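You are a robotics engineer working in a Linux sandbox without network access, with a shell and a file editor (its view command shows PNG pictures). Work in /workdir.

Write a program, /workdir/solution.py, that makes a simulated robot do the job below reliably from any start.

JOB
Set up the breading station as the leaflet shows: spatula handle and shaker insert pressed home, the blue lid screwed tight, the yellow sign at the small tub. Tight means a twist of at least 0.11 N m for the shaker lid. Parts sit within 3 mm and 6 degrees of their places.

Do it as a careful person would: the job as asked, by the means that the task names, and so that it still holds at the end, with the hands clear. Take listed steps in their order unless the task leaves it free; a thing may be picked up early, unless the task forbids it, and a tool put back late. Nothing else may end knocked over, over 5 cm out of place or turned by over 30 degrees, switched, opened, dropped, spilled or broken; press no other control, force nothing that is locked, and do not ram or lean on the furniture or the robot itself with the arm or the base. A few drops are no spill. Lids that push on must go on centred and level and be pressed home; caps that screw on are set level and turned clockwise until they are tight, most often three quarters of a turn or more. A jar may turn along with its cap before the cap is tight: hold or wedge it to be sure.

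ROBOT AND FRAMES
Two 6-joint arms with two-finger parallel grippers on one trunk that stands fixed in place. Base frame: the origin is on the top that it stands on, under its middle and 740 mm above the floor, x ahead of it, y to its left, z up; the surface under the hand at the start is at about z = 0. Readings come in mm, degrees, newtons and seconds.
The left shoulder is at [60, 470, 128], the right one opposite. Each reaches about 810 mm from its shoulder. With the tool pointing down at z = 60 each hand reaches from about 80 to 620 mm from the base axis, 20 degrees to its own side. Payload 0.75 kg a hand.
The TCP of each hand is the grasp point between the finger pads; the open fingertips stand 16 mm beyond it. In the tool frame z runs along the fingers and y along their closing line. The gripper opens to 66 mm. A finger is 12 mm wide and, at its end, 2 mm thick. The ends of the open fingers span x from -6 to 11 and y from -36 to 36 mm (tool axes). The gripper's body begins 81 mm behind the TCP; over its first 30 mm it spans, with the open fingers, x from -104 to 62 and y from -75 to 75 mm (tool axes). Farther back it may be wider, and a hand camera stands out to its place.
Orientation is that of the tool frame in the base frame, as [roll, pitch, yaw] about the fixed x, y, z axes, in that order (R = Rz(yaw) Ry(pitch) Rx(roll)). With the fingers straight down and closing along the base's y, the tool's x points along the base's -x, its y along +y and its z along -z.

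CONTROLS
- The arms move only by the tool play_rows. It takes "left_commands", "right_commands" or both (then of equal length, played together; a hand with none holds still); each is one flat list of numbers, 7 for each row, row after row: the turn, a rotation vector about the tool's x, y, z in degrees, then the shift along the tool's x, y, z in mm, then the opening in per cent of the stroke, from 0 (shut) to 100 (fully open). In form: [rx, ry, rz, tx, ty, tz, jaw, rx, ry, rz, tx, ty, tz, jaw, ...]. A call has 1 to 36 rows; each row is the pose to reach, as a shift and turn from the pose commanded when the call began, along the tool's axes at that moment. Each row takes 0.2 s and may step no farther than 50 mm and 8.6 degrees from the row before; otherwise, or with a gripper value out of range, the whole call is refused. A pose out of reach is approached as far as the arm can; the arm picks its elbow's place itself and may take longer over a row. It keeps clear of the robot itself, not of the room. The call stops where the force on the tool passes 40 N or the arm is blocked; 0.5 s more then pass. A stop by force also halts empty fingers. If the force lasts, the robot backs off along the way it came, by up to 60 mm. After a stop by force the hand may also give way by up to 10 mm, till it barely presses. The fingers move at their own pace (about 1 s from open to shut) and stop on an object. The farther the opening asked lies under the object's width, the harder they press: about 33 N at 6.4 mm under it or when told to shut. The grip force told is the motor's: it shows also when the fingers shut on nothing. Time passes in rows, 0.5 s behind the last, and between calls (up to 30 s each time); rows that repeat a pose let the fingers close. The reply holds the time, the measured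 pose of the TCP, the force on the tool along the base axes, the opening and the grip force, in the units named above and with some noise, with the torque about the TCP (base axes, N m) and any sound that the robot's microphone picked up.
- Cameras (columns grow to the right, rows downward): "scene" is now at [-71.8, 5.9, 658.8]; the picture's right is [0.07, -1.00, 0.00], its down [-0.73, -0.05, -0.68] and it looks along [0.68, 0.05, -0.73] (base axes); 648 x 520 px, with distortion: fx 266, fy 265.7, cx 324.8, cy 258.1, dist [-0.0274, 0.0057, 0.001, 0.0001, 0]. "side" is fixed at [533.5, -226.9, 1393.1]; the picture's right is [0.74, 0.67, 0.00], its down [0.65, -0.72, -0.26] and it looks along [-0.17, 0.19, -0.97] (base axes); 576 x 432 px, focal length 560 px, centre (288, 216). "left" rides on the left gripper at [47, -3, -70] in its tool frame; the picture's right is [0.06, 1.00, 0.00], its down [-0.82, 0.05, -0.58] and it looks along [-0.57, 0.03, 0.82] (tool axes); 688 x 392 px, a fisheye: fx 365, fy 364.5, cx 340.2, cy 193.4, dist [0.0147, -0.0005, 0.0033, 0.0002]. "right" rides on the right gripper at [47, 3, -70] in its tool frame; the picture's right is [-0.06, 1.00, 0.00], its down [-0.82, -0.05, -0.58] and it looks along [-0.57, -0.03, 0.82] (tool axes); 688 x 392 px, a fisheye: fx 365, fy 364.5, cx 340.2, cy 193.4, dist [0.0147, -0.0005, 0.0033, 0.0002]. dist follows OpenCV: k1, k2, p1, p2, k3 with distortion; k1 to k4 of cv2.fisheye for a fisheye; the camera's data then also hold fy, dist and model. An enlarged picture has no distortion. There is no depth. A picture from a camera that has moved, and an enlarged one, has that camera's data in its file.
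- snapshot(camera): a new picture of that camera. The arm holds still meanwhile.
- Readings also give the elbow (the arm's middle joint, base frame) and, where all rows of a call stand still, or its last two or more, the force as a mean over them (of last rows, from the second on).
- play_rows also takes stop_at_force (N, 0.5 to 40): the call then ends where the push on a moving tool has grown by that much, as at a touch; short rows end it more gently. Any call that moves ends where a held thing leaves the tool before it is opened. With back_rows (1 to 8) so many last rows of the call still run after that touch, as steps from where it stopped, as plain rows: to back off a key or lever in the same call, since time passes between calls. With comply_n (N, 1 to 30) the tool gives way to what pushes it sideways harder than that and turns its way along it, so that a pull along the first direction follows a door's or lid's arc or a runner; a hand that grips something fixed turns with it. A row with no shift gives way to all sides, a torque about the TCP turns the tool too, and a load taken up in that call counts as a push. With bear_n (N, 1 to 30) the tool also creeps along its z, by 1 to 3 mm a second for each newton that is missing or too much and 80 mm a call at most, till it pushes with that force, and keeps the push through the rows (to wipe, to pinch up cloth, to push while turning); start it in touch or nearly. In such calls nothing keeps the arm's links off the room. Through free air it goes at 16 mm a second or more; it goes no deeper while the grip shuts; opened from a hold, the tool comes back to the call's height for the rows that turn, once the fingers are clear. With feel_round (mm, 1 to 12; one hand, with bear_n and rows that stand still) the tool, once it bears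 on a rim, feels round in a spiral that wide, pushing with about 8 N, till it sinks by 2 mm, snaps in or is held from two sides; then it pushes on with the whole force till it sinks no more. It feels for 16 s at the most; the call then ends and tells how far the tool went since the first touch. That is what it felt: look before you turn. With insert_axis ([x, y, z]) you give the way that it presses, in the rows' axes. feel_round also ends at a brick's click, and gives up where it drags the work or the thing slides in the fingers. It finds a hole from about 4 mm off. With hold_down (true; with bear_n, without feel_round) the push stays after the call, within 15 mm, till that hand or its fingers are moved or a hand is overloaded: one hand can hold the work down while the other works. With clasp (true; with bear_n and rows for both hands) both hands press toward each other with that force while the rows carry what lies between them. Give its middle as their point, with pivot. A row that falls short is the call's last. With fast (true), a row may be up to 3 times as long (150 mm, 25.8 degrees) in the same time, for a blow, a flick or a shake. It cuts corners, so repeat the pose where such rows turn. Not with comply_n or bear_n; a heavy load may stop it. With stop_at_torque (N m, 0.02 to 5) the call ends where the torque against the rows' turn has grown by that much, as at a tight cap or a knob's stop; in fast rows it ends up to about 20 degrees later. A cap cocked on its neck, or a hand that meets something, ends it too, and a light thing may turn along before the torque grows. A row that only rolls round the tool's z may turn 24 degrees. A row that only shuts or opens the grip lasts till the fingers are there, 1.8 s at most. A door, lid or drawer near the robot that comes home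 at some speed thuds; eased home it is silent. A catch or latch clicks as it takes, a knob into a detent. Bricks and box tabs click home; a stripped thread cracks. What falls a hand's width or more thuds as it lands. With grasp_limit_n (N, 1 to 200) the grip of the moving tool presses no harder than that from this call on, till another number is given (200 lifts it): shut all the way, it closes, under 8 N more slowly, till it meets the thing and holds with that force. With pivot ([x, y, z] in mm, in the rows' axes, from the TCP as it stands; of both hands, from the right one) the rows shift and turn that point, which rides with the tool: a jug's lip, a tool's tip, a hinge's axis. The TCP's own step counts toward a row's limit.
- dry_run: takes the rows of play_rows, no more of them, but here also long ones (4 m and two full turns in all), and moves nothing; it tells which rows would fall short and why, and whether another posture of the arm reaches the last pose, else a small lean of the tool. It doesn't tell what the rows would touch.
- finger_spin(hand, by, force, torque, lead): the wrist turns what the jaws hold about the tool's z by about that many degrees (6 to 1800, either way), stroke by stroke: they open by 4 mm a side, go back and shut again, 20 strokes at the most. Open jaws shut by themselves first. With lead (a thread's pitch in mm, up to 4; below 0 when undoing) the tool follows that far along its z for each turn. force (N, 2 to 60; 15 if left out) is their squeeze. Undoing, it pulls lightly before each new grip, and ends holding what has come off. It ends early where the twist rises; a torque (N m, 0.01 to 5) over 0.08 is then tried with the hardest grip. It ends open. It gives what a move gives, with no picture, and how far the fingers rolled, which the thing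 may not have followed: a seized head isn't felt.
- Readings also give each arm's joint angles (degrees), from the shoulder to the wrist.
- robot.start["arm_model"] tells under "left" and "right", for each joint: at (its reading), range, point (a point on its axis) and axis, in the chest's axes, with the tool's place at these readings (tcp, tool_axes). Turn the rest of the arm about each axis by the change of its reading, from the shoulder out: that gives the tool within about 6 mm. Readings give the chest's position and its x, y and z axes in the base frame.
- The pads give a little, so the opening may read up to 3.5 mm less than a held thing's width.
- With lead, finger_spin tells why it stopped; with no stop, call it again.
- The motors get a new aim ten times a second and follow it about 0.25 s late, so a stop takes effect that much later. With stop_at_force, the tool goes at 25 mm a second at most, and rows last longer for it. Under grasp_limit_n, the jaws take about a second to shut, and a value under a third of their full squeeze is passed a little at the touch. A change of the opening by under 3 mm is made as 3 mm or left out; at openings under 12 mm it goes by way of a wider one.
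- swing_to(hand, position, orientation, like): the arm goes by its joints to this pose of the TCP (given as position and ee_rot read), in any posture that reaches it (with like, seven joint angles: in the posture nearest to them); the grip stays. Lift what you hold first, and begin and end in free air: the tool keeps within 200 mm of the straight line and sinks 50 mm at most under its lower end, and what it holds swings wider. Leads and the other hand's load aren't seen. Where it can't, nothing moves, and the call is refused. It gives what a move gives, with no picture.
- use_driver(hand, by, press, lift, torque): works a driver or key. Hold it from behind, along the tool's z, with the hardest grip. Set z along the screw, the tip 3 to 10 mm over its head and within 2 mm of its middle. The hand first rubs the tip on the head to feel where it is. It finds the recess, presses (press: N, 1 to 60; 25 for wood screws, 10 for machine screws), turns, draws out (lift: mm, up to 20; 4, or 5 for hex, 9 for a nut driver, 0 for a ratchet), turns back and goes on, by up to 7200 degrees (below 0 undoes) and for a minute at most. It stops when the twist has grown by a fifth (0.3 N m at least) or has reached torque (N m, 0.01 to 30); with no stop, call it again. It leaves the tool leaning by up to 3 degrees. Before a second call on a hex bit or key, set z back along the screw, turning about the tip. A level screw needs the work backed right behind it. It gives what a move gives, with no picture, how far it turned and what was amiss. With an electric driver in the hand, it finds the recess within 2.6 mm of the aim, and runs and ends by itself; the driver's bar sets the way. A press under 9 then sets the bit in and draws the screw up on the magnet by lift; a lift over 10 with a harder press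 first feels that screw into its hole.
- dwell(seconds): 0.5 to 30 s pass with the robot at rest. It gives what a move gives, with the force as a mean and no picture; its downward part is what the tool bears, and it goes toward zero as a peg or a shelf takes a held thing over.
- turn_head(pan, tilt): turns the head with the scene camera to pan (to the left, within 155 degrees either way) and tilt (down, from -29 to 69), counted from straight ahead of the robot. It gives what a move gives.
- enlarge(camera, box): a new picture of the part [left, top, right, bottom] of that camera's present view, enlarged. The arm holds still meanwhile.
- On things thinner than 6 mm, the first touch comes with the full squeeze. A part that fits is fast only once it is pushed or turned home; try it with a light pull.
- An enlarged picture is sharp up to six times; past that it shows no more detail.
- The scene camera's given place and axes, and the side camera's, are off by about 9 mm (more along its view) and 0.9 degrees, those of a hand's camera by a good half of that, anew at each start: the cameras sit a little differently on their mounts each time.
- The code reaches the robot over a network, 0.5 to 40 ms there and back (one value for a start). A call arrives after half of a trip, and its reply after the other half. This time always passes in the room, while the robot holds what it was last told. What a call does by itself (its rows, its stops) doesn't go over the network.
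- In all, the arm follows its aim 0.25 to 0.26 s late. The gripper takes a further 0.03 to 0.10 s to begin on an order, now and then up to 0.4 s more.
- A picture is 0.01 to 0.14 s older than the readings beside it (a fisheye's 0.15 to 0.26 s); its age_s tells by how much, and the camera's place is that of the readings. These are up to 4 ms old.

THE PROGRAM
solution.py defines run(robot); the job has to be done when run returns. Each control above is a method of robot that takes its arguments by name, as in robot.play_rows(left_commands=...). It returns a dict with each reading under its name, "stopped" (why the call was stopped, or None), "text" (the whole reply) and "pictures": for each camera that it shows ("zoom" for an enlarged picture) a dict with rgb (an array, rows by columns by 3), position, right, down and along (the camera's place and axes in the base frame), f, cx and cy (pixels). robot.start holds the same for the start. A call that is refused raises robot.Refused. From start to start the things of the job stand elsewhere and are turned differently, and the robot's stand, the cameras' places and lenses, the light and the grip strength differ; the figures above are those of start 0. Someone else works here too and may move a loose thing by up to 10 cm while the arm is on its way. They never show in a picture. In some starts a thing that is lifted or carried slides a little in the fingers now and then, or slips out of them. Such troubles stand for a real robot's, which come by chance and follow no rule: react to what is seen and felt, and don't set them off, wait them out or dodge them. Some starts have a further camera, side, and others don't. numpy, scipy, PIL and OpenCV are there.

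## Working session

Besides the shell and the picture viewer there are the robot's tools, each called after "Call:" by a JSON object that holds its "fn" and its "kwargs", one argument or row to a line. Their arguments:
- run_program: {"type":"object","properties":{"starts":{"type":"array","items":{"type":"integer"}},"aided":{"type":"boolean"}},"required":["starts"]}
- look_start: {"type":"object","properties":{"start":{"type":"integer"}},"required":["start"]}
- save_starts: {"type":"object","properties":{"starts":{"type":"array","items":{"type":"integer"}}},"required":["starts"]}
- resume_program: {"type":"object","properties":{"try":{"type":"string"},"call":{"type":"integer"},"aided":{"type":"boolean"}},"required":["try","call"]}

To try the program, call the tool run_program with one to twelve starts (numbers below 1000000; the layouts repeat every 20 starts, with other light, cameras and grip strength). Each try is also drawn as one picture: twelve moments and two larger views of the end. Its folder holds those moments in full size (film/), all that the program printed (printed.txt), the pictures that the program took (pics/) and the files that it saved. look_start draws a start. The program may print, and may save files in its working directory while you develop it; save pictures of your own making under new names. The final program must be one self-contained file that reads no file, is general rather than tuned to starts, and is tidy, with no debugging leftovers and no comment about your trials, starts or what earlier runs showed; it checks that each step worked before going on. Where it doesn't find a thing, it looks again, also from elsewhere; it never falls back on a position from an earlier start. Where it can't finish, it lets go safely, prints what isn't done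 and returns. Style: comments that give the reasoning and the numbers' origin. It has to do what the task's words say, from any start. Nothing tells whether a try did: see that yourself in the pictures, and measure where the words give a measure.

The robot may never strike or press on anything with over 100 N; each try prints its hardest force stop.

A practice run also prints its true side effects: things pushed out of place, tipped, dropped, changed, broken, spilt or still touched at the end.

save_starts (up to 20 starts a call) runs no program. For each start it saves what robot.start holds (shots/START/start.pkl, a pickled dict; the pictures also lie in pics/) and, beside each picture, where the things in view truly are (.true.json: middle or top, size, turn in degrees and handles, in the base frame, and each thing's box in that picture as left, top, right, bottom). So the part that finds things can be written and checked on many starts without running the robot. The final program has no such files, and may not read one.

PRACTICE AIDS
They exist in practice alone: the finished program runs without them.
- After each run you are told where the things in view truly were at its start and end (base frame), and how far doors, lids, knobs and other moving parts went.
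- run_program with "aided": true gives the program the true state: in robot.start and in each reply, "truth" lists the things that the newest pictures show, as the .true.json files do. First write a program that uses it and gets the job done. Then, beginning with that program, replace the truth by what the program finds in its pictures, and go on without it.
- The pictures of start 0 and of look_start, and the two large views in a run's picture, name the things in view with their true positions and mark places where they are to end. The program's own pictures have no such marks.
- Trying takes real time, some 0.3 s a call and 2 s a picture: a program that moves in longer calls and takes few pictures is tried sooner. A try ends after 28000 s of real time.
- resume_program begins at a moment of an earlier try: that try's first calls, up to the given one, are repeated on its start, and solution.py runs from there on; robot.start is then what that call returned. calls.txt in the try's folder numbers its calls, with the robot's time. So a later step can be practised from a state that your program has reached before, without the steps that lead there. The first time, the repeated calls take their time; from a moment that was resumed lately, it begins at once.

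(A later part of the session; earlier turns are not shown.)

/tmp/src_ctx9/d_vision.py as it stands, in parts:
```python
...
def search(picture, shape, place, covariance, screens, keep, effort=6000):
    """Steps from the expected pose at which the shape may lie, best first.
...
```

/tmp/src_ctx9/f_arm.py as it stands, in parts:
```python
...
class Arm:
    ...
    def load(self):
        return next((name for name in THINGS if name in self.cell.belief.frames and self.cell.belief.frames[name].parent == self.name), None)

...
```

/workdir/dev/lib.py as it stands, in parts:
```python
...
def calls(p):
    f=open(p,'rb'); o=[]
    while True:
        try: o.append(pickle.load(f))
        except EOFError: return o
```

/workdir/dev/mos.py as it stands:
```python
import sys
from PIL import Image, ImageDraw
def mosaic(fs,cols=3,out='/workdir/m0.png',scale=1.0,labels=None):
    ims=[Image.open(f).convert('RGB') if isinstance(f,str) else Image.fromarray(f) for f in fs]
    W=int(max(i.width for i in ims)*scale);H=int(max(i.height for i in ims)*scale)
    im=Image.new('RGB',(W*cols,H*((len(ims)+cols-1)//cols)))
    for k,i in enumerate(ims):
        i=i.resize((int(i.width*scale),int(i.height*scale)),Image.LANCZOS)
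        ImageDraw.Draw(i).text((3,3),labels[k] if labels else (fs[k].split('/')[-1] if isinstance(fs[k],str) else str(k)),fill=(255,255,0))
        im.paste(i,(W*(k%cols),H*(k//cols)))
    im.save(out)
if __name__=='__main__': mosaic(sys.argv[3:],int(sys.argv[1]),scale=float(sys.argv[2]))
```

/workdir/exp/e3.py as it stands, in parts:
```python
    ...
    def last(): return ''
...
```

View /workdir/runs/027_start5003/film.png

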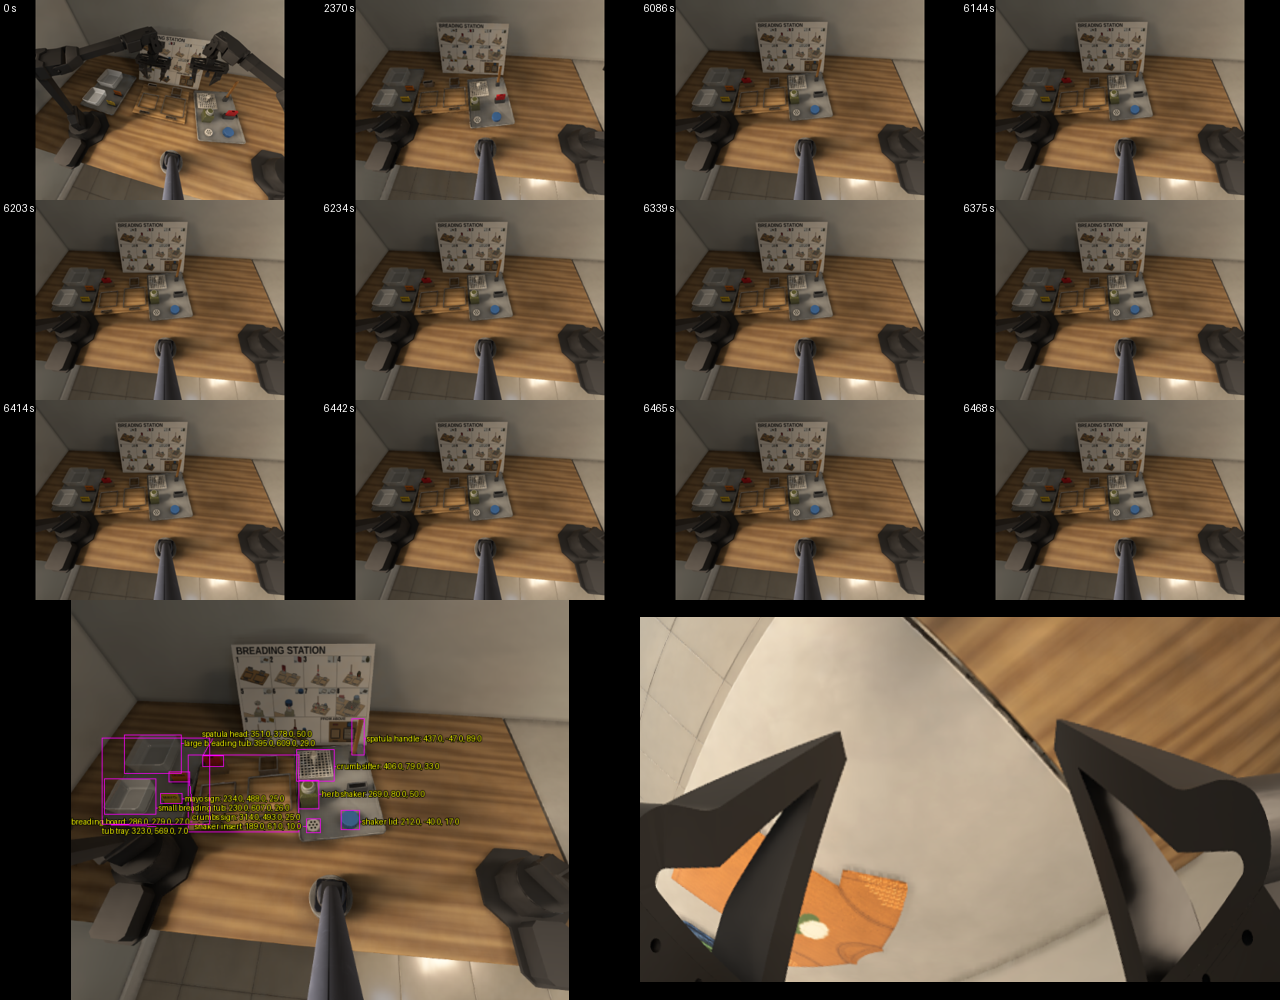

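```bash
cd /workdir; sed -n 1,182p runs/027_start5003/log.txt | grep -v "lag\|play_rows\|route" | cut -c1-190
```

```text
  11.8   0.2          #5 turn_head r 0 {'pan': 5, 'tilt': 58} F[4.4, -2.2, 3.2] T[0.09, 0.04, -0.11] w65.9  
  12.8   0.3    picture 1 scene f 316
  12.8   0.3    picture 2 scene f 316
  12.8   0.6       seek board [355. 117.   0.] -90 0.82 -> 0.68
  12.8   0.7       seek board [457. -65.   0.] -90 0.78 -> 0.42
  12.8   0.8       seek board [416. -65.   0.] 98 0.77 -> 0.41
  12.8   0.9       seek board [315. 117.   0.] 82 0.76 -> 0.36
  12.8   0.9    picture 3 scene f 1100
  12.8   1.2       board: q 0.88 n 260 sur 0 step [-0.1 -0.   0.1] [-0.  0. -0.]
  12.8   1.2    enter board [334.5 115.1   0. ] -89.9
  12.8   1.2    picture 4 scene f 316
  12.8   1.5       seek leaflet [569. 109.   0.] -85 0.81 -> 0.85
  12.8   1.6       seek leaflet [569. 129.   0.] -98 0.78 -> 0.87
  12.8   1.7       seek leaflet [668. 109.   0.] 92 0.77 -> 0.67
  12.8   1.7       seek leaflet [688. 149.   0.] 85 0.75 -> 0.61
  12.8   1.8    picture 5 scene f 730
  12.8   2.0       leaflet: q 0.74 n 260 sur 0 step [ 0.1  0.1 -0.3] [0.1 0.1 0.2]
  12.8   2.0    enter leaflet [584.5 112.1  -0. ] -87.7
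  12.8   2.1    picture 6 scene f 316
  12.8   2.4       seek utensil tray [ 469. -210.    0.] 97 0.67 -> 0.38
  12.8   2.6       seek utensil tray [ 489. -190.    0.] 83 0.64 -> 0.42
  12.8   2.7       seek utensil tray [ 429. -210.    0.] 145 0.61 -> 0.27
  12.8   2.8       seek utensil tray [ 369. -210.    0.] 42 0.60 -> 0.20
  12.8   2.8    picture 7 scene f 316
  12.8   3.1       seek utensil tray [ 469. -210.    0.] 97 0.67 -> 0.41
  12.8   3.3       seek utensil tray [ 489. -190.    0.] 83 0.64 -> 0.41
  12.8   3.4       seek utensil tray [ 429. -210.    0.] 145 0.61 -> 0.25
  12.8   3.4       seek utensil tray [ 369. -210.    0.] 42 0.60 -> 0.24
  17.5   3.5          #14 turn_head r 0 {'pan': 20, 'tilt': 50} F[3.6, -2.1, 2.8] T[0.07, 0.03, -0.09] w65.9  
  18.5   3.5    picture 8 scene f 316
  18.5   3.6    picture 9 scene f 316
  18.5   3.9       seek utensil tray [ 457. -218.    0.] 102 0.64 -> 0.45
  18.5   4.0    picture 10 scene f 999
  18.5   4.2       utensil tray 0: 0.33 0.01
  18.5   4.3       utensil tray 180: 0.28 0.04
  18.5   4.4       tub tray 0: 0.41 0.18
  18.5   4.4       tub tray 180: 0.28 0.32
  18.5   4.5       tub tray: q 0.41 n 260 sur 0 step [ 0.3 -0.1 -0.3] [-0.  -0.1  0. ]
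  18.5   4.5    enter tub tray [ 468.7 -193.2   -0. ] 99.1
  18.5   4.6       seek large tub [ 390. -135.    4.] 9 0.65 -> 0.46
  18.5   4.7       seek large tub [ 421. -160.    4.] 9 0.64 -> 0.34
  18.5   4.7       seek large tub [ 415. -135.    4.] 9 0.63 -> 0.35
  18.5   4.8       large tub: q 0.46 n 260 sur 0 step [ 1.3 -0.3 -1.5] [-0.  -0.2  0. ]
  18.5   4.8    enter large tub [ 385.6 -135.4    4. ] 99.6
  18.5   4.9       seek small tub [ 401. -142.    4.] 11 0.84 -> 0.51
  18.5   4.9       seek small tub [ 388. -149.    4.] 6 0.78 -> 0.61
  18.5   5.0       seek small tub [ 401. -124.    4.] 6 0.77 -> 0.48
  18.5   5.0       small tub: q 0.65 n 260 sur 0 step [-3.   0.9  3.5] [0.1 0.5 0. ]
  18.5   5.0    enter small tub [ 377.5 -142.7    4.6] 98.9
  18.5   5.1       yellow sign: q 0.17 n 62 sur 1 step [-0.3 -1.9 -0. ] [ 0.4 -0.1  0.3]
  18.5   5.2       seek yellow sign [ 295. -140.    4.] 9 0.46 -> 0.43
  18.5   5.2       seek yellow sign [ 301. -146.    4.] 0 0.45 -> 0.44
  18.5   5.3       seek yellow sign [ 298. -146.    4.] 171 0.43 -> 0.38
  18.5   5.3       orange sign: q 0.17 n 62 sur 1 step [-0.3 -1.9 -0. ] [ 0.4 -0.1  0.3]
  18.5   5.5       seek orange sign [ 554. -326.    0.] 154 0.68 -> 0.77
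  18.5   5.5       seek orange sign [ 520. -307.    4.] 154 0.67 -> 0.77
  18.5   5.6       seek orange sign [ 567. -332.    0.] 154 0.67 -> 0.77
  18.5   5.6       orange sign: q 0.70 n 66 sur 0 step [-0.5  0.1 -0.9] [-0.1  0.1 -0.1]
  18.5   5.6    enter orange sign [ 552.8 -325.    -0. ] 151.8
  18.5   5.7    picture 11 scene f 316
  18.5   6.0       seek utensil tray [340. 471.   0.] 88 0.65 -> 0.49
  18.5   6.1    picture 12 scene f 1058
  18.5   6.3       utensil tray 0: 0.43 0.25
  18.5   6.4       utensil tray 180: 0.51 0.20
  18.5   6.4       utensil tray: q 0.50 n 260 sur 0 step [-0.2 -0.2  0.2] [0. 0. 0.]
  18.5   6.4    enter utensil tray [337.7 471.2   0. ] -95.1
  18.5   6.5       seek sifter [269. 556.   4.] 84 0.62 -> 0.45
  18.5   6.6       seek sifter [224. 422.   4.] 84 0.61 -> 0.44
  18.5   6.7       seek sifter [269. 556.   4.] 0 0.59 -> 0.46
  18.5   6.7       sifter: q 0.48 n 260 sur 1 step [ 3.6  5.2 -6.3] [ 0.4 -0.5 -0.3]
  18.5   6.7    enter sifter [280.  559.6   3.6] -94.9
  18.5   6.8       seek shaker [177. 527.   0.] 64 0.31 -> 0.21
  18.5   6.9       seek shaker [203. 399.   4.] 77 0.31 -> 0.26
  18.5   7.0       seek shaker [177. 527.   0.] 0 0.29 -> 0.22
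  18.5   7.2       seek insert [208. 589.   4.] 0 0.32 -> 0.31
  18.5   7.2       seek insert [209. 594.   4.] 0 0.30 -> 0.31
  18.5   7.3       spatula head: q 0.18 n 122 sur 11 step [-4.1  0.4 -0.5] [-0.2 -3.4  0.1]
  18.5   7.4       spatula handle: q 0.09 n 106 sur 0 step [-0.4  0.1 -0.1] [ 0.2 -0.5 -0.2]
  18.5   8.1       seek spatula handle [240. 341.   0.] 75 0.14 -> 0.20
  18.5   8.1       seek spatula handle [252. 351.   0.] 120 0.13 -> 0.23
  18.5   8.2       seek spatula handle [238. 338.   0.] 90 0.13 -> 0.20
  24.6   8.2          #21 turn_head r 0 {'pan': 5, 'tilt': 58} F[2.2, -1.0, 1.7] T[0.02, -0.02, -0.16] w65.9  
  25.6   8.2    picture 13 scene f 316
  30.7   8.4    picture 14 left f 365
  30.7   8.5       left: q 0.93 n 233 sur 4 step [-1.8 -4.6 -5.7] [-0.2  0.2 -0.5]
  30.7   8.7       board: q 0.73 n 260 sur 2 step [-2.9 14.  -5.9] [0.5 0.7 2.4]
  30.7   8.7    picture 15 scene f 1585
  30.7   8.9       left: q 0.50 n 214 sur 8 step [-2.6 -1.7 -0.6] [ 0.4 -1.5 -0.4]
  30.7   8.9       STATE left sd [0.9 1.  1.1 0.3 0.3 0.3] zeros [-0.5  0.  -0.3  0.  -1.   1.8]; right sd [ 9.2 11.7  7.4  2.3  2.2  2.8] zeros [0. 0. 0. 0. 0. 0.]
  34.2   9.0    picture 16 left f 365
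  34.2   9.2       left: q 0.95 n 232 sur 1 step [ 0.  -0.1  0. ] [-0.   0.4 -0.2]
  34.2   9.3       board: q 0.65 n 260 sur 1 step [-0.4  1.6 -3.6] [ 0.5  0.  -0. ]
  34.2   9.3    picture 17 scene f 1832
  34.2   9.5       left: q 0.47 n 218 sur 9 step [-1.6  0.5 -2.5] [-0.4 -0.2 -0.3]
  34.2   9.5       STATE left sd [1.1 1.  1.3 0.3 0.2 0.2] zeros [-0.2 -0.1 -0.1 -0.3 -0.7  2.1]; right sd [ 8.9 11.5  7.4  2.3  2.2  2.8] zeros [0. 0. 0. 0. 0. 0.]
  39.3   9.6    picture 18 left f 365
  39.3   9.8       left: q 0.95 n 232 sur 0 step [-0.1  0.2 -0.2] [-0. -0. -0.]
  39.3   9.9       utensil tray: q 0.48 n 260 sur 8 step [6.9 4.9 0.6] [ 0.3 -0.2  0.4]
  39.3  10.0       sifter: q 0.13 n 260 sur 1 step [-1.5 -1.3  0. ] [-0.1  0.1  0. ]
  39.3  10.1    picture 19 scene f 1832
  39.3  10.2       left: q 0.73 n 165 sur 1 step [ 1.  -0.1 -0. ] [ 0.2  0.1 -0. ]
  39.3  10.2       STATE left sd [0.9 1.1 0.9 0.2 0.2 0.2] zeros [ 0.4 -0.2  0.2 -0.4 -0.8  2.6]; right sd [ 8.8 11.3  7.4  2.3  2.2  2.8] zeros [0. 0. 0. 0. 0. 0.]
  47.9  10.5    picture 20 right f 365
  47.9  10.7       right: q 0.92 n 236 sur 3 step [ 2.5 -0.7 -4.9] [ 0.3  0.1 -0.3]
  47.9  10.9       board: q 0.71 n 260 sur 1 step [-9.4 -2.9 -4.2] [-0.9 -0.2  1.2]
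  47.9  10.9    picture 21 scene f 1558
  47.9  11.1       right: q 0.58 n 88 sur 3 step [0.8 1.4 0.6] [-0.1 -0.4 -0.1]
  47.9  11.1       STATE left sd [2.3 1.5 1.3 0.3 0.4 0.3] zeros [ 0.3 -0.2  0.2 -0.4 -0.8  2.6]; right sd [0.7 1.  1.4 0.3 0.3 0.3] zeros [-0.5  0.2 -0.3  0.2 -0.5  0.7]
  51.4  11.2    picture 22 right f 365
  51.4  11.4       right: q 0.89 n 235 sur 1 step [ 0.  -0.2 -0.1] [ 0.2  0.2 -0.2]
  51.4  11.5       board: q 0.63 n 260 sur 2 step [-3.  -1.9 -2.9] [-0.4  0.4  0.1]
  51.4  11.6    picture 23 scene f 1846
  51.4  11.8       right: q 0.49 n 211 sur 14 step [ 1.7  3.1 -0.6] [-1.   0.6  0.7]
  51.4  11.8       STATE left sd [2.3 1.5 1.3 0.3 0.4 0.3] zeros [ 0.3 -0.2  0.2 -0.4 -0.8  2.6]; right sd [1.1 1.1 1.3 0.3 0.2 0.3] zeros [-0.7 -0.  -0.1  0.8 -0.8  0.5]
  56.6  11.9    picture 24 right f 365
  56.6  12.1       right: q 0.95 n 235 sur 0 step [-0.1  0.   0. ] [ 0.2  0.  -0. ]
  56.6  12.2       tub tray: q 0.33 n 260 sur 4 step [-2.9  3.2 -2.7] [0.2 0.2 0.1]
  56.6  12.3       large tub: q 0.42 n 237 sur 15 step [ 8.2 -2.7  0.3] [-0.4 -0.8 -0.1]
  56.6  12.4       small tub: q 0.43 n 224 sur 3 step [ 3.7  1.2 -0.6] [ 0.1 -0.3  0. ]
  56.6  12.4    picture 25 scene f 1844
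  56.6  12.6       right: q 0.52 n 171 sur 8 step [ 1.2  2.  -0. ] [-0.9 -0.3 -0.5]
  56.6  12.6       STATE left sd [2.3 1.5 1.3 0.3 0.4 0.2] zeros [ 0.2 -0.2  0.2 -0.4 -0.8  2.7]; right sd [0.6 1.  1.  0.2 0.2 0.2] zeros [-0.2 -0.  -0.2  0.6 -0.8  1.3]
  62.1  12.8    picture 26 scene f 1125
  62.1  13.0       board: q 0.86 n 260 sur 0 step [-0.1  0.   0.1] [-0.1  0.  -0. ]
  62.1  13.0    tracked board [ 0.   0.2 -0. ]
  62.1  13.0    picture 27 scene f 982
  62.1  13.2       utensil tray: q 0.49 n 260 sur 0 step [-0.7  5.3 -0.1] [-0.   0.1  0.2]
  62.1  13.3    picture 28 scene f 687
  62.1  13.4       utensil tray: q 0.49 n 260 sur 0 step [-4.5 -3.5  0.5] [0.  0.  0.3]
  62.1  13.4    tracked utensil tray [-4.4 -3.6  0.3]
  62.1  13.5       sifter: q 0.50 n 260 sur 8 step [ 4.5  4.6 -0. ] [-0.1  0.1 -0.2]
  62.1  13.6    picture 29 scene f 1155
  62.1  13.8       tub tray: q 0.41 n 260 sur 2 step [-8.1 -0.6 -1.2] [0.2 0.1 0.1]
  62.1  13.8    picture 30 scene f 797
  62.1  14.0       tub tray: q 0.55 n 260 sur 12 step [-117.   -18.5   -1. ] [0.2 0.  0.1]
  62.1  14.0    tracked tub tray [-117.2  -18.6    0. ]
  62.1  14.1       large tub: q 0.36 n 260 sur 8 step [-3.2 -4.6 -0.2] [ 0.   0.  -0.2]
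  62.1  14.2    picture 31 scene f 1549
  62.1  14.4       large tub: q 0.30 n 260 sur 4 step [-3.3 -2.4 -0.1] [-0.1 -0.  -0.2]
  62.1  14.4    picture 32 scene f 1750
  62.1  14.6       small tub: q 0.17 n 260 sur 11 step [-2.7  6.7  0.1] [ 0.   0.  -0.1]
  62.1  14.6    picture 33 scene f 1856
  62.1  14.8       orange sign: q 0.38 n 115 sur 6 step [-0.1  0.5  0.1] [-0.1 -0.1  1.7]
  62.1  14.8    picture 34 scene f 316
  62.1  14.8    FIND shaker
  62.1  14.9    picture 35 scene f 1482
  70.4  15.3    picture 36 left f 365
```

```bash
cd /workdir; cat > /tmp/t.py <<'EOF'
import pickle
f=open('runs/027_start5003/calls.pkl','rb'); last={}; n=0
try:
    while True:
        name,k,r=pickle.load(f); n+=1
        for t in r.get('truth',[]):
            c=t['centre']; o=last.get(t['name'])
            if o and max(abs(a-b) for a,b in zip(c,o[0]))>8 and t['name'] in('breading board','utensil tray','tub tray','herb shaker'): print(n,round(r['time']),t['name'],o,'->',c)
            last[t['name']]=(c,round(r['time']))
except EOFError: pass
EOF
python3 /tmp/t.py | head -30; awk '$1<1000' runs/027_start5003/log.txt | grep "lag" | tr -d '[]' | awk '{m=sqrt($4*$4+$5*$5+$6*$6); if (m>7) print}' | head
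```

```text
 724.0 218.1          lag  22.3 -23.7  11.   -0.2  -1.6  -3.9
 725.7 218.3          lag  18.2 -19.4   5.8  -0.2  -1.   -3. 
 962.2 304.3          lag  25.4  12.6   2.2   3.1   0.7 -16.6Traceback (most recent call last):
  File "/tmp/t.py", line 9, in <module>
    last[t['name']]=(c,round(r['time']))
                             ~^^^^^^^^
KeyError: 'time'
```

```bash
cd /workdir; sed -i "s/name,k,r=pickle.load(f); n+=1/name,k,r=pickle.load(f); n+=1; T=r.get('time',globals().get('T',0)); r['time']=T/" /tmp/t.py; python3 /tmp/t.py | head -24;  awk '$1>700 && $1<730' runs/027_start5003/log.txt | grep -v ": q\|picture" | cut -c1-200
```

```text
218 461 herb shaker ([270.0, -148.0, 50.0], 458) -> [288.0, -137.0, 50.0]
218 461 utensil tray ([315.0, -207.0, 22.0], 458) -> [339.0, -190.0, 22.0]
312 724 breading board ([323.0, 117.0, 27.0], 721) -> [301.0, 195.0, 27.0]
312 724 herb shaker ([288.0, -138.0, 50.0], 721) -> [259.0, -19.0, 50.0]
312 724 utensil tray ([339.0, -192.0, 22.0], 721) -> [303.0, -82.0, 22.0]
699 1675 breading board ([299.0, 201.0, 27.0], 1673) -> [281.0, 274.0, 27.0]
699 1675 herb shaker ([256.0, -13.0, 50.0], 1673) -> [222.0, 70.0, 50.0]
699 1675 utensil tray ([300.0, -77.0, 22.0], 1673) -> [273.0, -6.0, 23.0]
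699 1675 tub tray ([335.0, 494.0, 7.0], 1673) -> [324.0, 566.0, 7.0]
2178 5867 herb shaker ([228.0, 71.0, 50.0], 5863) -> [269.0, 80.0, 50.0]
2178 5867 utensil tray ([282.0, -3.0, 22.0], 5863) -> [323.0, 6.0, 22.0]
 711.2 217.7          #306 play_rows r 20  F[8.1, -1.9, 3.1] T[-0.01, -0.13, 0.12] w65.9  
 711.2 217.7          lag [ 1.9 -0.6 -0.3 -0.2  0.1  0.3]
 714.7 217.7          #307 play_rows r 14  F[3.1, -4.1, 4.2] T[-0.12, 0.02, 0.12] w65.9  
 714.7 217.7          lag [-1.5 -0.1 -0.5  0.1 -0.1 -0. ]
 715.8 218.0       route right via 0 margin 15; ends 40 40
 720.7 218.1          #310 play_rows r 20  F[-9.0, -0.4, -3.5] T[-0.12, 0.07, -0.1] w65.9  
 720.7 218.1          lag [ 1.7  1.2  0.1 -0.1 -0.4  0. ]
 724.0 218.1          #311 play_rows r 14  F[-0.7, -13.6, 8.2] T[0.31, -0.13, -0.32] w64.0  
 724.0 218.1          lag [ 22.3 -23.7  11.   -0.2  -1.6  -3.9]
 724.8 218.1          #312 play_rows r 8 {'stop_at_force': 0.5} F[1.6, 0.5, 0.0] T[-0.06, 0.05, -0.05] w65.9 stopped in row 1 (right hand): the force on the tool changed by as much as was asked; the c
 724.8 218.3       route right via 0 margin 15; ends 40 40
 725.7 218.3          #313 play_rows r 1  F[2.6, -9.9, 9.4] T[0.52, -0.24, -0.34] w64.4  
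 725.7 218.3          lag [ 18.2 -19.4   5.8  -0.2  -1.   -3. ]
 726.3 218.3          #314 play_rows r 8 {'stop_at_force': 0.5} F[2.7, 0.6, 1.2] T[-0.02, 0.05, -0.06] w65.5 stopped in row 1 (right hand): the force on the tool changed by as much as was asked; the c
 726.3 221.9       route right via 0 margin 15; ends 40 40
```

```bash
cd /workdir/runs/027_start5003; python3 /workdir/dev/mos.py 2 1.0 raw/006_scene.jpg raw/009_scene.jpg over/010_scene.jpg over/012_scene.jpg
```

```text
(no output)
```

```bash
cd /workdir; cat src/d_vision.py
```

```text
# ---------------------------------------------------------------------------------------------
# Vision: a shape's edges are laid over a picture and moved till they lie on the picture's edges.
# ---------------------------------------------------------------------------------------------

class Lens:
    def __init__(self, data):
        axes = np.c_[data["right"], data["down"], data["along"]]
        self.stated = pose(data["position"], Rotation.from_matrix(axes).as_matrix())
        self.focal = np.array([data["f"], data.get("fy", data["f"])])
        self.centre = np.array([data["cx"], data["cy"]]) - 0.5  # array indices count from a pixel's middle
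        self.model, self.dist = data.get("model"), data.get("dist")
        self.size = np.array(data["rgb"].shape[1::-1])

    def project(self, points):
        """Pixels of points given in the camera's axes."""
        x, y, z = points[..., 0], points[..., 1], points[..., 2]
        if self.model == "fisheye":
            radius = np.sqrt(x * x + y * y) + 1e-9
            angle = np.arctan2(radius, z)
            square = np.minimum(angle * angle, 2.0)
            k = [float(v) for v in self.dist]
            scale = angle * (1 + square * (k[0] + square * (k[1] + square * (k[2] + square * k[3])))) / radius
            x, y = x * scale, y * scale
        else:
            z = np.maximum(z, 1.0)
            x, y = x / z, y / z
            if self.model == "radial":
                k1, k2, p1, p2 = (float(v) for v in self.dist[:4])
                square = x * x + y * y
                scale = 1 + square * (k1 + square * k2)
                x, y = (x * scale + 2 * p1 * x * y + p2 * (square + 2 * x * x),
                        y * scale + 2 * p2 * x * y + p1 * (square + 2 * y * y))
        return np.stack([x * float(self.focal[0]) + float(self.centre[0]), y * float(self.focal[1]) + float(self.centre[1])], -1)

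    def inside(self, pixels, margin=3):
        return ((pixels >= margin) & (pixels <= self.size - 1 - margin)).all(-1)


class Picture(Lens):
    BINS = 8  # directions in which edges are told apart

    def __init__(self, data):
        super().__init__(data)
        self.rgb = data["rgb"]  #DBG
        # Logarithms make an edge equally strong in light and in shade; the offset keeps the grain of dark parts down.
        red, green, blue = cv2.split(np.log(cv2.GaussianBlur(data["rgb"].astype(np.float32), (0, 0), 0.9) + 25))
        self.colour = cv2.merge([(red + green + blue) / 3, 1.2 * (red - green), 1.2 * ((red + green) / 2 - blue)])
        self.slopes = [cv2.Sobel(self.colour, cv2.CV_32F, *order, scale=0.125) for order in ((1, 0), (0, 1))]
        self.grain = max(float(np.median(np.linalg.norm(self.slopes[0][::3, ::3], axis=2))), 0.002)
        self.maps = {}

    def likeness(self, strength):
        """0 to 1: how far a colour slope stands out of the grain."""
        return strength ** 2 / (strength ** 2 + (3 * self.grain + 0.004) ** 2)

    def edge_map(self, cell):
        """For each direction, how much of an edge lies within about one cell (a power of two, in pixels)."""
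        if cell not in self.maps:
            if cell == 1:
                dx, dy = self.slopes
                xx, xy, yy = (cv2.transform(a * b, np.ones((1, 3), np.float32)) for a, b in ((dx, dx), (dx, dy), (dy, dy)))
                layers = []
                for k in range(self.BINS):
                    angle = 2 * np.pi * k / self.BINS
                    lead = (xx - yy) * float(np.cos(angle)) + xy * float(2 * np.sin(angle))
                    aligned = np.maximum(lead, 0) / (xx + yy + 1e-9)
                    layers.append((self.likeness(np.sqrt(xx + yy)) * aligned ** 3 * 255).astype(np.uint8))
                peaks = np.array(layers)
            else:
                self.edge_map(cell // 2)
                finer = self.maps[cell // 2][0]
                finer = np.pad(finer, ((0, 0), (0, finer.shape[1] % 2), (0, finer.shape[2] % 2)))
                peaks = np.maximum(np.maximum(finer[:, ::2, ::2], finer[:, 1::2, ::2]),
                                   np.maximum(finer[:, ::2, 1::2], finer[:, 1::2, 1::2]))
            soft = np.array([cv2.GaussianBlur(layer, (3, 3), 0.7) for layer in peaks])
            # The border stands for all that lies outside the picture: neither for nor against a match.
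            self.maps[cell] = peaks, np.pad(soft, ((0, 0), (1, 1), (1, 1)), constant_values=int(soft.mean()) + 25)
        return self.maps[cell][1]

    def edginess(self, pixels, ways, cell):
        """0 to 1 for each pixel: whether an edge that runs its way lies within about one cell."""
        layers = self.edge_map(cell)
        _, rows, columns = layers.shape
        layer = np.rint(np.arctan2(ways[..., 0], -ways[..., 1]) * (self.BINS / np.pi)).astype(np.int32) % self.BINS
        column = np.clip((pixels[..., 0] + 0.5) / cell + 1, 0, columns - 1).astype(np.int32)
        row = np.clip((pixels[..., 1] + 0.5) / cell + 1, 0, rows - 1).astype(np.int32)
        return layers.take((layer * rows + row) * columns + column) / np.float32(255)

    def sample(self, image, pixels):
        pixels = pixels.astype(np.float32)
        return cv2.remap(image, pixels[..., 0], pixels[..., 1], cv2.INTER_LINEAR, borderMode=cv2.BORDER_REPLICATE)

    def tinted(self, tint):
        """0 to 1 for each pixel: how near it is to a colour. Shade and glare change a colour's strength most."""
        whiten = np.linalg.inv(root_of(np.diag([0.09, 0.13]) ** 2 + 0.05 * np.outer(tint, tint)))
        off = cv2.transform(self.colour, np.c_[np.zeros(2), whiten, -whiten @ tint])
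        return np.exp(-0.5 * (off[..., 0] ** 2 + off[..., 1] ** 2))

    def nearest_edges(self, pixels, normals, reach):
        """For each pixel, the offset along its normal of the best edge within reach, and that edge's likeness."""
        steps = np.arange(-np.ceil(reach) - 1, np.ceil(reach) + 1.1, 0.5)
        line = pixels[:, None] + steps[:, None] * normals[:, None]
        along = normals[:, None, ::-1] * [1, -1]
        dx, dy = (sum(self.sample(slope, line + k * along) for k in (-2, 0, 2)) / 3 for slope in self.slopes)
        across = np.linalg.norm(dx * normals[:, None, :1] + dy * normals[:, None, 1:], axis=2)
        sideways = np.linalg.norm(dx * along[..., :1] + dy * along[..., 1:], axis=2)
        middle, before, after = across[:, 1:-1], across[:, :-2], across[:, 2:]
        peak = (middle >= before) & (middle > after) & (sideways[:, 1:-1] < 0.7 * middle)
        merit = peak * self.likeness(middle) * middle ** 0.4 * np.exp(-(steps[1:-1] / reach) ** 2 * 1.5)
        rows, best = np.arange(len(pixels)), merit.argmax(1)
        a, b, c = before[rows, best], middle[rows, best], after[rows, best]
        offsets = steps[1:-1][best] + 0.25 * np.clip((c - a) / np.maximum(2 * b - a - c, 1e-9), -1, 1)
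        return offsets, peak[rows, best] * self.likeness(b)


def hidden(points, faces):
    """Which points (camera axes) lie behind one of the faces."""
    rays = unit(points).astype(np.float32)
    normal = unit(np.cross(faces[:, 2] - faces[:, 0], faces[:, 3] - faces[:, 1]))
    height = np.einsum("ij,ij->i", normal, faces[:, 0])
    # Only faces turned to the camera and near the points' line of sight can matter.
    sight = unit(rays.mean(0))
    middles = unit(faces.mean(1))
    spans = np.arccos(np.clip(np.einsum("ijk,ik->ij", unit(faces), middles).min(1), -1, 1))
    near = np.arccos(np.clip(middles @ sight, -1, 1)) < spans + np.arccos(np.clip((rays @ sight).min(), -1, 1))
    keep = near & (height < 0)
    faces, normal, height = faces[keep], normal[keep].astype(np.float32), height[keep].astype(np.float32)
    # The point is brought 0.8 mm nearer, so that the faces it lies on do not hide it.
    behind = (points - 0.8 * rays).astype(np.float32) @ normal.T < height
    for k in range(4):
        behind &= rays @ np.cross(faces[:, k], faces[:, (k + 1) % 4]).T.astype(np.float32) <= 0
    return behind.any(1)


class Outline:
    """Points on those edges of a shape that a camera sees; poses are the shape's in the camera's axes."""

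    def __init__(self, picture, shape, place, screens, count=260, margin=3):
        self.picture = picture
        ends = apply(place, shape.edges)
        facing = np.einsum("ijk,ik->ij", shape.normals @ place[:3, :3].T, unit(ends.mean(1))) < 0
        trust = np.where(facing.all(1), shape.trust[:, 1], shape.trust[:, 0]) * facing.any(1)
        # Candidates lie evenly along the edges, about a millimetre apart; they are thinned out in the picture.
        length = np.linalg.norm(ends[:, 1] - ends[:, 0], axis=1) * (trust > 0)
        run = np.cumsum(length)
        marks = (np.arange(1200) + 0.5) * run[-1] / 1200
        edge = np.minimum(np.searchsorted(run, marks), len(run) - 1)
        share = 1 - (run[edge] - marks) / np.maximum(length[edge], 1e-9)
        way = shape.edges[edge, 1] - shape.edges[edge, 0]
        self.points, self.ways, self.trust = shape.edges[edge, 0] + way * share[:, None], unit(way), trust[edge]
        self.outward = unit(shape.normals[edge].sum(1))
        local = apply(place, self.points)
        pixels = picture.project(local)
        extent = np.linalg.norm(picture.project(apply(place, self.points + self.ways * 0.1)) - pixels, axis=1) * run[-1] / 120
        extent *= picture.inside(pixels, margin) & (local[:, 2] > 15)
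        self.keep(self.spread(extent, 2 * count))
        if len(self.points):
            faces = screens if shape.milky else np.concatenate([apply(place, shape.faces), screens])
            self.keep(np.flatnonzero(~hidden(apply(place, self.points), faces)))
        self.keep(self.spread(np.full(len(self.points), 3.0), count))

    @staticmethod
    def spread(extent, count):
        """Indices of at most count points, at least 3 pixels apart."""
        run = np.cumsum(extent)
        if not len(run) or run[-1] < 3:
            return np.zeros(0, int)
        return np.unique(np.searchsorted(run, np.arange(1.5, run[-1], max(3.0, run[-1] / count))))

    def keep(self, index):
        for name in ("points", "ways", "trust", "outward"):
            setattr(self, name, getattr(self, name)[index])

    def lay(self, place):
        """Pixels, their normals, and how far each moves along its normal per mm and degree of the shape."""
        local = apply(place, self.points)
        pixels = self.picture.project(local)
        slope = np.stack([self.picture.project(local + axis * 0.01) - pixels for axis in np.eye(3)], -1) * 100
        way = unit(np.einsum("ijk,ik->ij", slope, self.ways @ place[:3, :3].T))
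        normals = way[:, ::-1] * [1, -1]
        pull = np.einsum("ij,ijk->ik", normals, slope)
        return pixels, normals, np.c_[pull, np.radians(np.cross(local - place[:3, 3], pull))]

    def weigh(self, place, covariance):
        """Points that alone fix some way of moving, like those on a slot's short ends, count for more."""
        moves = self.lay(place)[2] @ root_of(covariance)
        leverage = np.einsum("ij,ji->i", moves, np.linalg.solve((moves.T * self.trust) @ moves / len(moves) + np.eye(6), moves.T))
        self.worth = self.trust * np.clip((leverage + 0.01) / (np.median(leverage) + 0.01), 0.5, 5.0) ** 0.8
        self.worth /= self.worth.sum()

    def scores(self, place, steps, cell):
        """How well the outline lies on the picture's edges after each of many steps."""
        both = (np.r_[self.points, self.points + self.ways] @ place[:3, :3].T).astype(np.float32)
        count, out = len(self.points), []
        for part in np.array_split(steps, len(steps) // 400 + 1):
            turns = Rotation.from_rotvec(part[:, 3:], degrees=True).as_matrix().astype(np.float32)
            pixels = self.picture.project(both @ turns.transpose(0, 2, 1) + (place[:3, 3] + part[:, None, :3]).astype(np.float32))
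            out.append(self.picture.edginess(pixels[:, :count], pixels[:, count:] - pixels[:, :count], cell) @ self.worth)
        return np.concatenate(out)

    def slid_scores(self, place, shifts, cell, every=1):
        """The same for shifts alone, which is quicker, and from every so many points."""
        local = apply(place, self.points[::every])
        ways = self.picture.project(local + self.ways[::every] @ place[:3, :3].T) - self.picture.project(local)
        pixels = self.picture.project(local.astype(np.float32) + shifts[:, None].astype(np.float32))
        return self.picture.edginess(pixels, ways, cell) @ self.trust[::every] / self.trust[::every].sum()


def root_of(covariance):
    values, vectors = np.linalg.eigh(covariance)
    return vectors * np.sqrt(np.maximum(values, 1e-10))


def search(picture, shape, place, covariance, screens, keep, effort=6000):
    """Steps from the expected pose at which the shape may lie, best first.
    The ways in which the pose is uncertain are tried from coarse to fine."""
    outline = Outline(picture, shape, place, screens, count=160, margin=-20)
    if len(outline.points) < 12:
        return []
    outline.weigh(place, covariance)
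    root = root_of(covariance)
    moves = outline.lay(place)[2] @ root
    _, spread, axes = np.linalg.svd(moves / np.sqrt(len(moves)), full_matrices=False)
    spread = np.maximum(spread, 1e-3)  # pixels per standard deviation
    if spread[0] < 1.2:
        return [np.zeros(6)]
    root = root @ axes.T
    cell = 1
    while cell < 16 and np.prod(np.maximum(5 * spread / cell, 1)) > effort:
        cell *= 2
    random = np.random.default_rng(0)
    count = int(np.clip(1.5 * np.prod(np.maximum(5 * spread / cell, 1)), 150, 5 * effort))
    tries = random.uniform(-1, 1, (count, 6)) * np.where(spread > cell / 4, 3.0, 0.0)
    tries[0] = 0

    def best(tries, cell, number):
        score = outline.scores(place, tries @ root.T, cell) - 0.004 * (tries ** 2).sum(1)
        order, chosen = np.argsort(-score)[:600], []
        while len(order) and len(chosen) < number:
            chosen.append(order[0])
            order = order[np.linalg.norm((tries[order] - tries[order[0]]) * spread, axis=1) > cell + 0.5]
        return tries[chosen], score[chosen]

    tries, score = best(tries, cell, 30)
    for cell in [c for c in (16, 8, 4, 2, 1) if c <= cell] + [1]:
        jitter = random.normal(size=(len(tries), 50, 6)) * np.minimum(0.6 * cell / spread, 0.8)
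        jitter[:, 0] = 0
        tries, score = best((tries[:, None] + jitter).reshape(-1, 6), cell, 10 + cell)
    return [root @ t for t, s in zip(tries[:keep], score[:keep]) if s > score[0] - 0.12]


class Match:
    """A shape drawn onto a picture's edges from a first guess (Gauss-Newton, held by the prior)."""

    def __init__(self, picture, shape, place, covariance, screens, step):
        prior = np.linalg.inv(covariance + 1e-8 * np.eye(6))
        self.step, self.quality, self.merit, self.count = step, 0.0, -1.0, 0
        for reaches in ((4.0, 3.0), (2.5, 2.0, 2.0)):
            outline = Outline(picture, shape, moved(place, self.step), screens)
            if len(outline.points) < 12:
                return
            for reach in reaches:
                pixels, normals, moves = outline.lay(moved(place, self.step))
                offsets, likeness = picture.nearest_edges(pixels, normals, reach)
                # An edge is good to 0.4 pixel, the shapes to 0.15 mm; neighbours err alike, so all count as 40 at most.
                scatter = np.hypot(0.4, 0.15 * np.linalg.norm(moves[:, :3], axis=1))
                # The shape may be 0.35 mm thicker or thinner along each axis, which must not pass for distance or turn.
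                swell = 0.35 * (moves[:, :3] @ moved(place, self.step)[:3, :3]) * outline.outward
                left = offsets
                for _ in range(4):
                    agree = 1 / (1 + (left / np.maximum(scatter, reach / 3)) ** 2) ** 2
                    weight = outline.trust * likeness * agree / scatter ** 2 * min(0.4, 40 / len(moves))
                    swelling = np.linalg.solve((swell.T * weight) @ swell + np.eye(3), swell.T * weight)
                    weighed = moves.T * weight - (moves.T * weight) @ swell @ swelling
                    self.information, pull = weighed @ moves, weighed @ offsets
                    change = np.linalg.solve(self.information + prior, pull - prior @ self.step)
                    left = offsets - moves @ change
                    left = left - swell @ (swelling @ left)
                self.evidence = pull + self.information @ self.step
                self.step = self.step + change
        self.outline, self.offsets, self.weight = outline, left, weight
        fits = likeness * np.exp(-0.5 * (self.offsets / (scatter + 0.5)) ** 2)
        self.count = len(moves)
        outline.weigh(place, covariance)
        self.quality = float(fits @ outline.worth)
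        self.surprise = float(self.step @ prior @ self.step)
        self.merit = self.quality - 0.004 * self.surprise


def match(picture, shape, place, covariance, screens, keep=4):
    """The best match of a shape near its expected pose, or None if too little of it is in view."""
    found = [Match(picture, shape, place, covariance, screens, step)
             for step in search(picture, shape, place, covariance, screens, keep)]
    best = max(found, key=lambda m: m.merit, default=None)
    return best if best is not None and best.merit > -1 else None
```

View /workdir/m0.png

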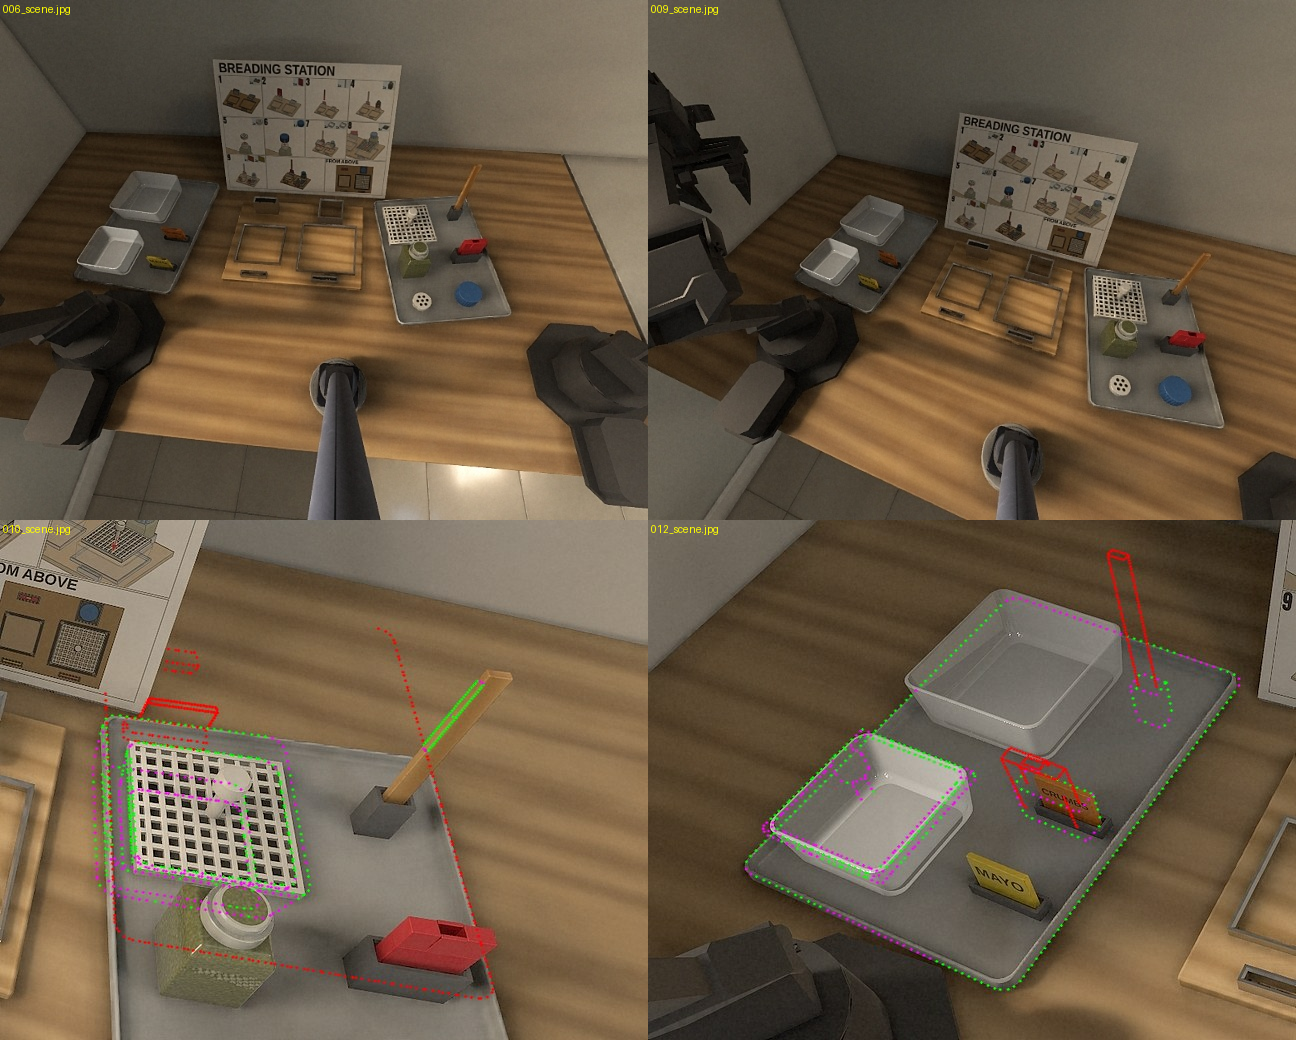

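```bash
cd /workdir; cat > /tmp/t.py <<'EOF'
import glob,re,numpy as np
best=[];second=[];rough=[]
for f in sorted(glob.glob('runs/0[12]*/log.txt')):
    L=open(f).read().split('\n')[:120]; grp=[]; seeks=[]
    for l in L:
        m=re.search(r'seek (utensil|tub) tray .* ([\d.]+) -> ([\d.]+)',l)
        if m: seeks.append((float(m[2]),float(m[3])))
        m=re.search(r'(utensil|tub) tray (0|180): ([\d.]+) ([\d.]+)',l)
        if m: grp.append((float(m[3])+float(m[4])/2,float(m[3]),float(m[4]),m[1]))
        elif grp:
            grp.sort(reverse=True); best.append((grp[0][1],grp[0][2],grp[0][3],f[5:-8],max(s[1] for s in seeks),int(np.argmax([s[1] for s in seeks])))); second+=grp[1:]; grp=[]; seeks=[]
print(len(best))
for k,n in((0,'q'),(1,'filled'),(4,'rough q')):
    print(n,[(round(b[k],2),b[2][0],b[3]) for b in sorted(best,key=lambda b:b[k])[:8]], 'median',np.median([b[k] for b in best]))
print('rank',np.bincount([b[5] for b in best]))
print('false: q',sorted([s[1] for s in second])[-6:],'filled',sorted([s[2] for s in second])[-6:],'sum',sorted([round(s[0],2) for s in second])[-6:])
print('true sum',sorted([round(b[0]+b[1]/2,2) for b in best])[:10])
EOF
python3 /tmp/t.py; cat dev/replay.py; grep -h "enter\|seek" runs/02[3467]*/log.txt | grep -v "tray\|board\|leaflet" | grep enter | wc -l
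```

```text
110
q [(0.41, 't', '027_start5003'), (0.44, 't', '020_start18'), (0.48, 't', '024_start2010'), (0.51, 'u', '027_start5003'), (0.54, 't', '023_start2001'), (0.54, 't', '023_start2010'), (0.54, 't', '027_start5001'), (0.55, 't', '023_start2012')] median 0.7
filled [(0.18, 't', '027_start5003'), (0.2, 'u', '027_start5003'), (0.3, 't', '019_start40'), (0.44, 't', '027_start5001'), (0.45, 't', '012_start12'), (0.45, 't', '020_start13'), (0.46, 't', '020_start12'), (0.47, 't', '012_start17')] median 0.79
rough q [(0.45, 't', '027_start5003'), (0.49, 't', '015_start37'), (0.49, 't', '023_start2004'), (0.49, 'u', '027_start5003'), (0.5, 't', '023_start2008'), (0.5, 't', '023_start2010'), (0.51, 't', '015_start23'), (0.51, 't', '015_start39')] median 0.66
rank [55 32 12 10  0  0  0  0  1]
false: q [0.71, 0.71, 0.72, 0.75, 0.76, 0.76] filled [0.02, 0.03, 0.04, 0.08, 0.25, 0.32] sum [0.71, 0.71, 0.72, 0.76, 0.76, 0.77]
true sum [0.5, 0.61, 0.75, 0.76, 0.77, 0.83, 0.84, 0.84, 0.84, 0.86]
# replays the pictures of a run offline: R=Run(name); job=R.job(); R.goto(job,k) makes picture k the next one
exec(open('/workdir/dev/lib.py').read()); exec(open('/workdir/dev/hooks.py').read()); os.makedirs('/tmp/w',exist_ok=True); os.chdir('/tmp/w')
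LOG=[]; VERBOSE=[False]
def note(t):
    LOG.append(t)
    if VERBOSE[0]: print(t)
def checkpoint(*a,**k): pass
class Run:
    Refused=Exception
    def __init__(s,name):
        s.dir='/workdir/runs/'+name; s.log=calls(s.dir+'/calls.pkl'); s.pics=[]; last=s.log[0][2]; s.calls=0
        s.start=dict(s.log[0][2]); s.start['pictures']={c:dict(d,rgb=np.zeros((520,648,3) if c=='scene' else (392,688,3),np.uint8)) for c,d in s.start['pictures'].items()}
        files=sorted(glob.glob(s.dir+'/raw/*.jpg')); truth={}
        for i,(n,k,r) in enumerate(s.log[1:]):
            for t in r.get('truth',[]): truth={**truth,TRUE.get(t['name']):t}
            if n in('snapshot','enlarge'):
                if len(s.pics)<len(files): s.pics.append((k['camera'],list(r['pictures'].values())[0],last,files[len(s.pics)],truth,i+1))
            else: last=r
        s.first=int(files[0].split('/')[-1][:3]); s.next=0
    def data(s,k):
        cam,d,last,f,truth,_=s.pics[k]; return dict(d,rgb=np.ascontiguousarray(cv2.imread(f)[...,::-1]))
    def snapshot(s,camera,box=None):
        assert s.pics[s.next][0]==camera,(s.next,camera,s.pics[s.next][0])
        d=s.data(s.next); Dev.truth=s.pics[s.next][4]; s.next+=1; return {'pictures':{camera:d,'zoom':d}}
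    enlarge=snapshot
    def dwell(s,**k): return s.pics[min(s.next,len(s.pics)-1)][2]
    turn_head=dwell
    def job(s,cp=None):
        if cp: job=restore(s,f'{s.dir}/cp_{cp}.pkl')[0]; s.next=Dev.count-s.first+1
        else: job=Job(s); s.next=0
        return job
    def view(s,job,number):
        "picture by its logged number, with the arms as they were"
        s.next=number-s.first; cam,d=s.pics[s.next][:2]; job.cell.at_rest=False
        old=job.cell.box; job.cell.box=lambda *a:[0]*4
        job.cell.check_loads=lambda:None
        p=job.cell.picture(cam,None if d.get('model') else [0]); job.cell.box=old; return p
def follow(self,*a,**k): self.cell.at_rest=False
Arm.follow=follow; Mover.travel=lambda s,arm,j:follow(arm)
154
```

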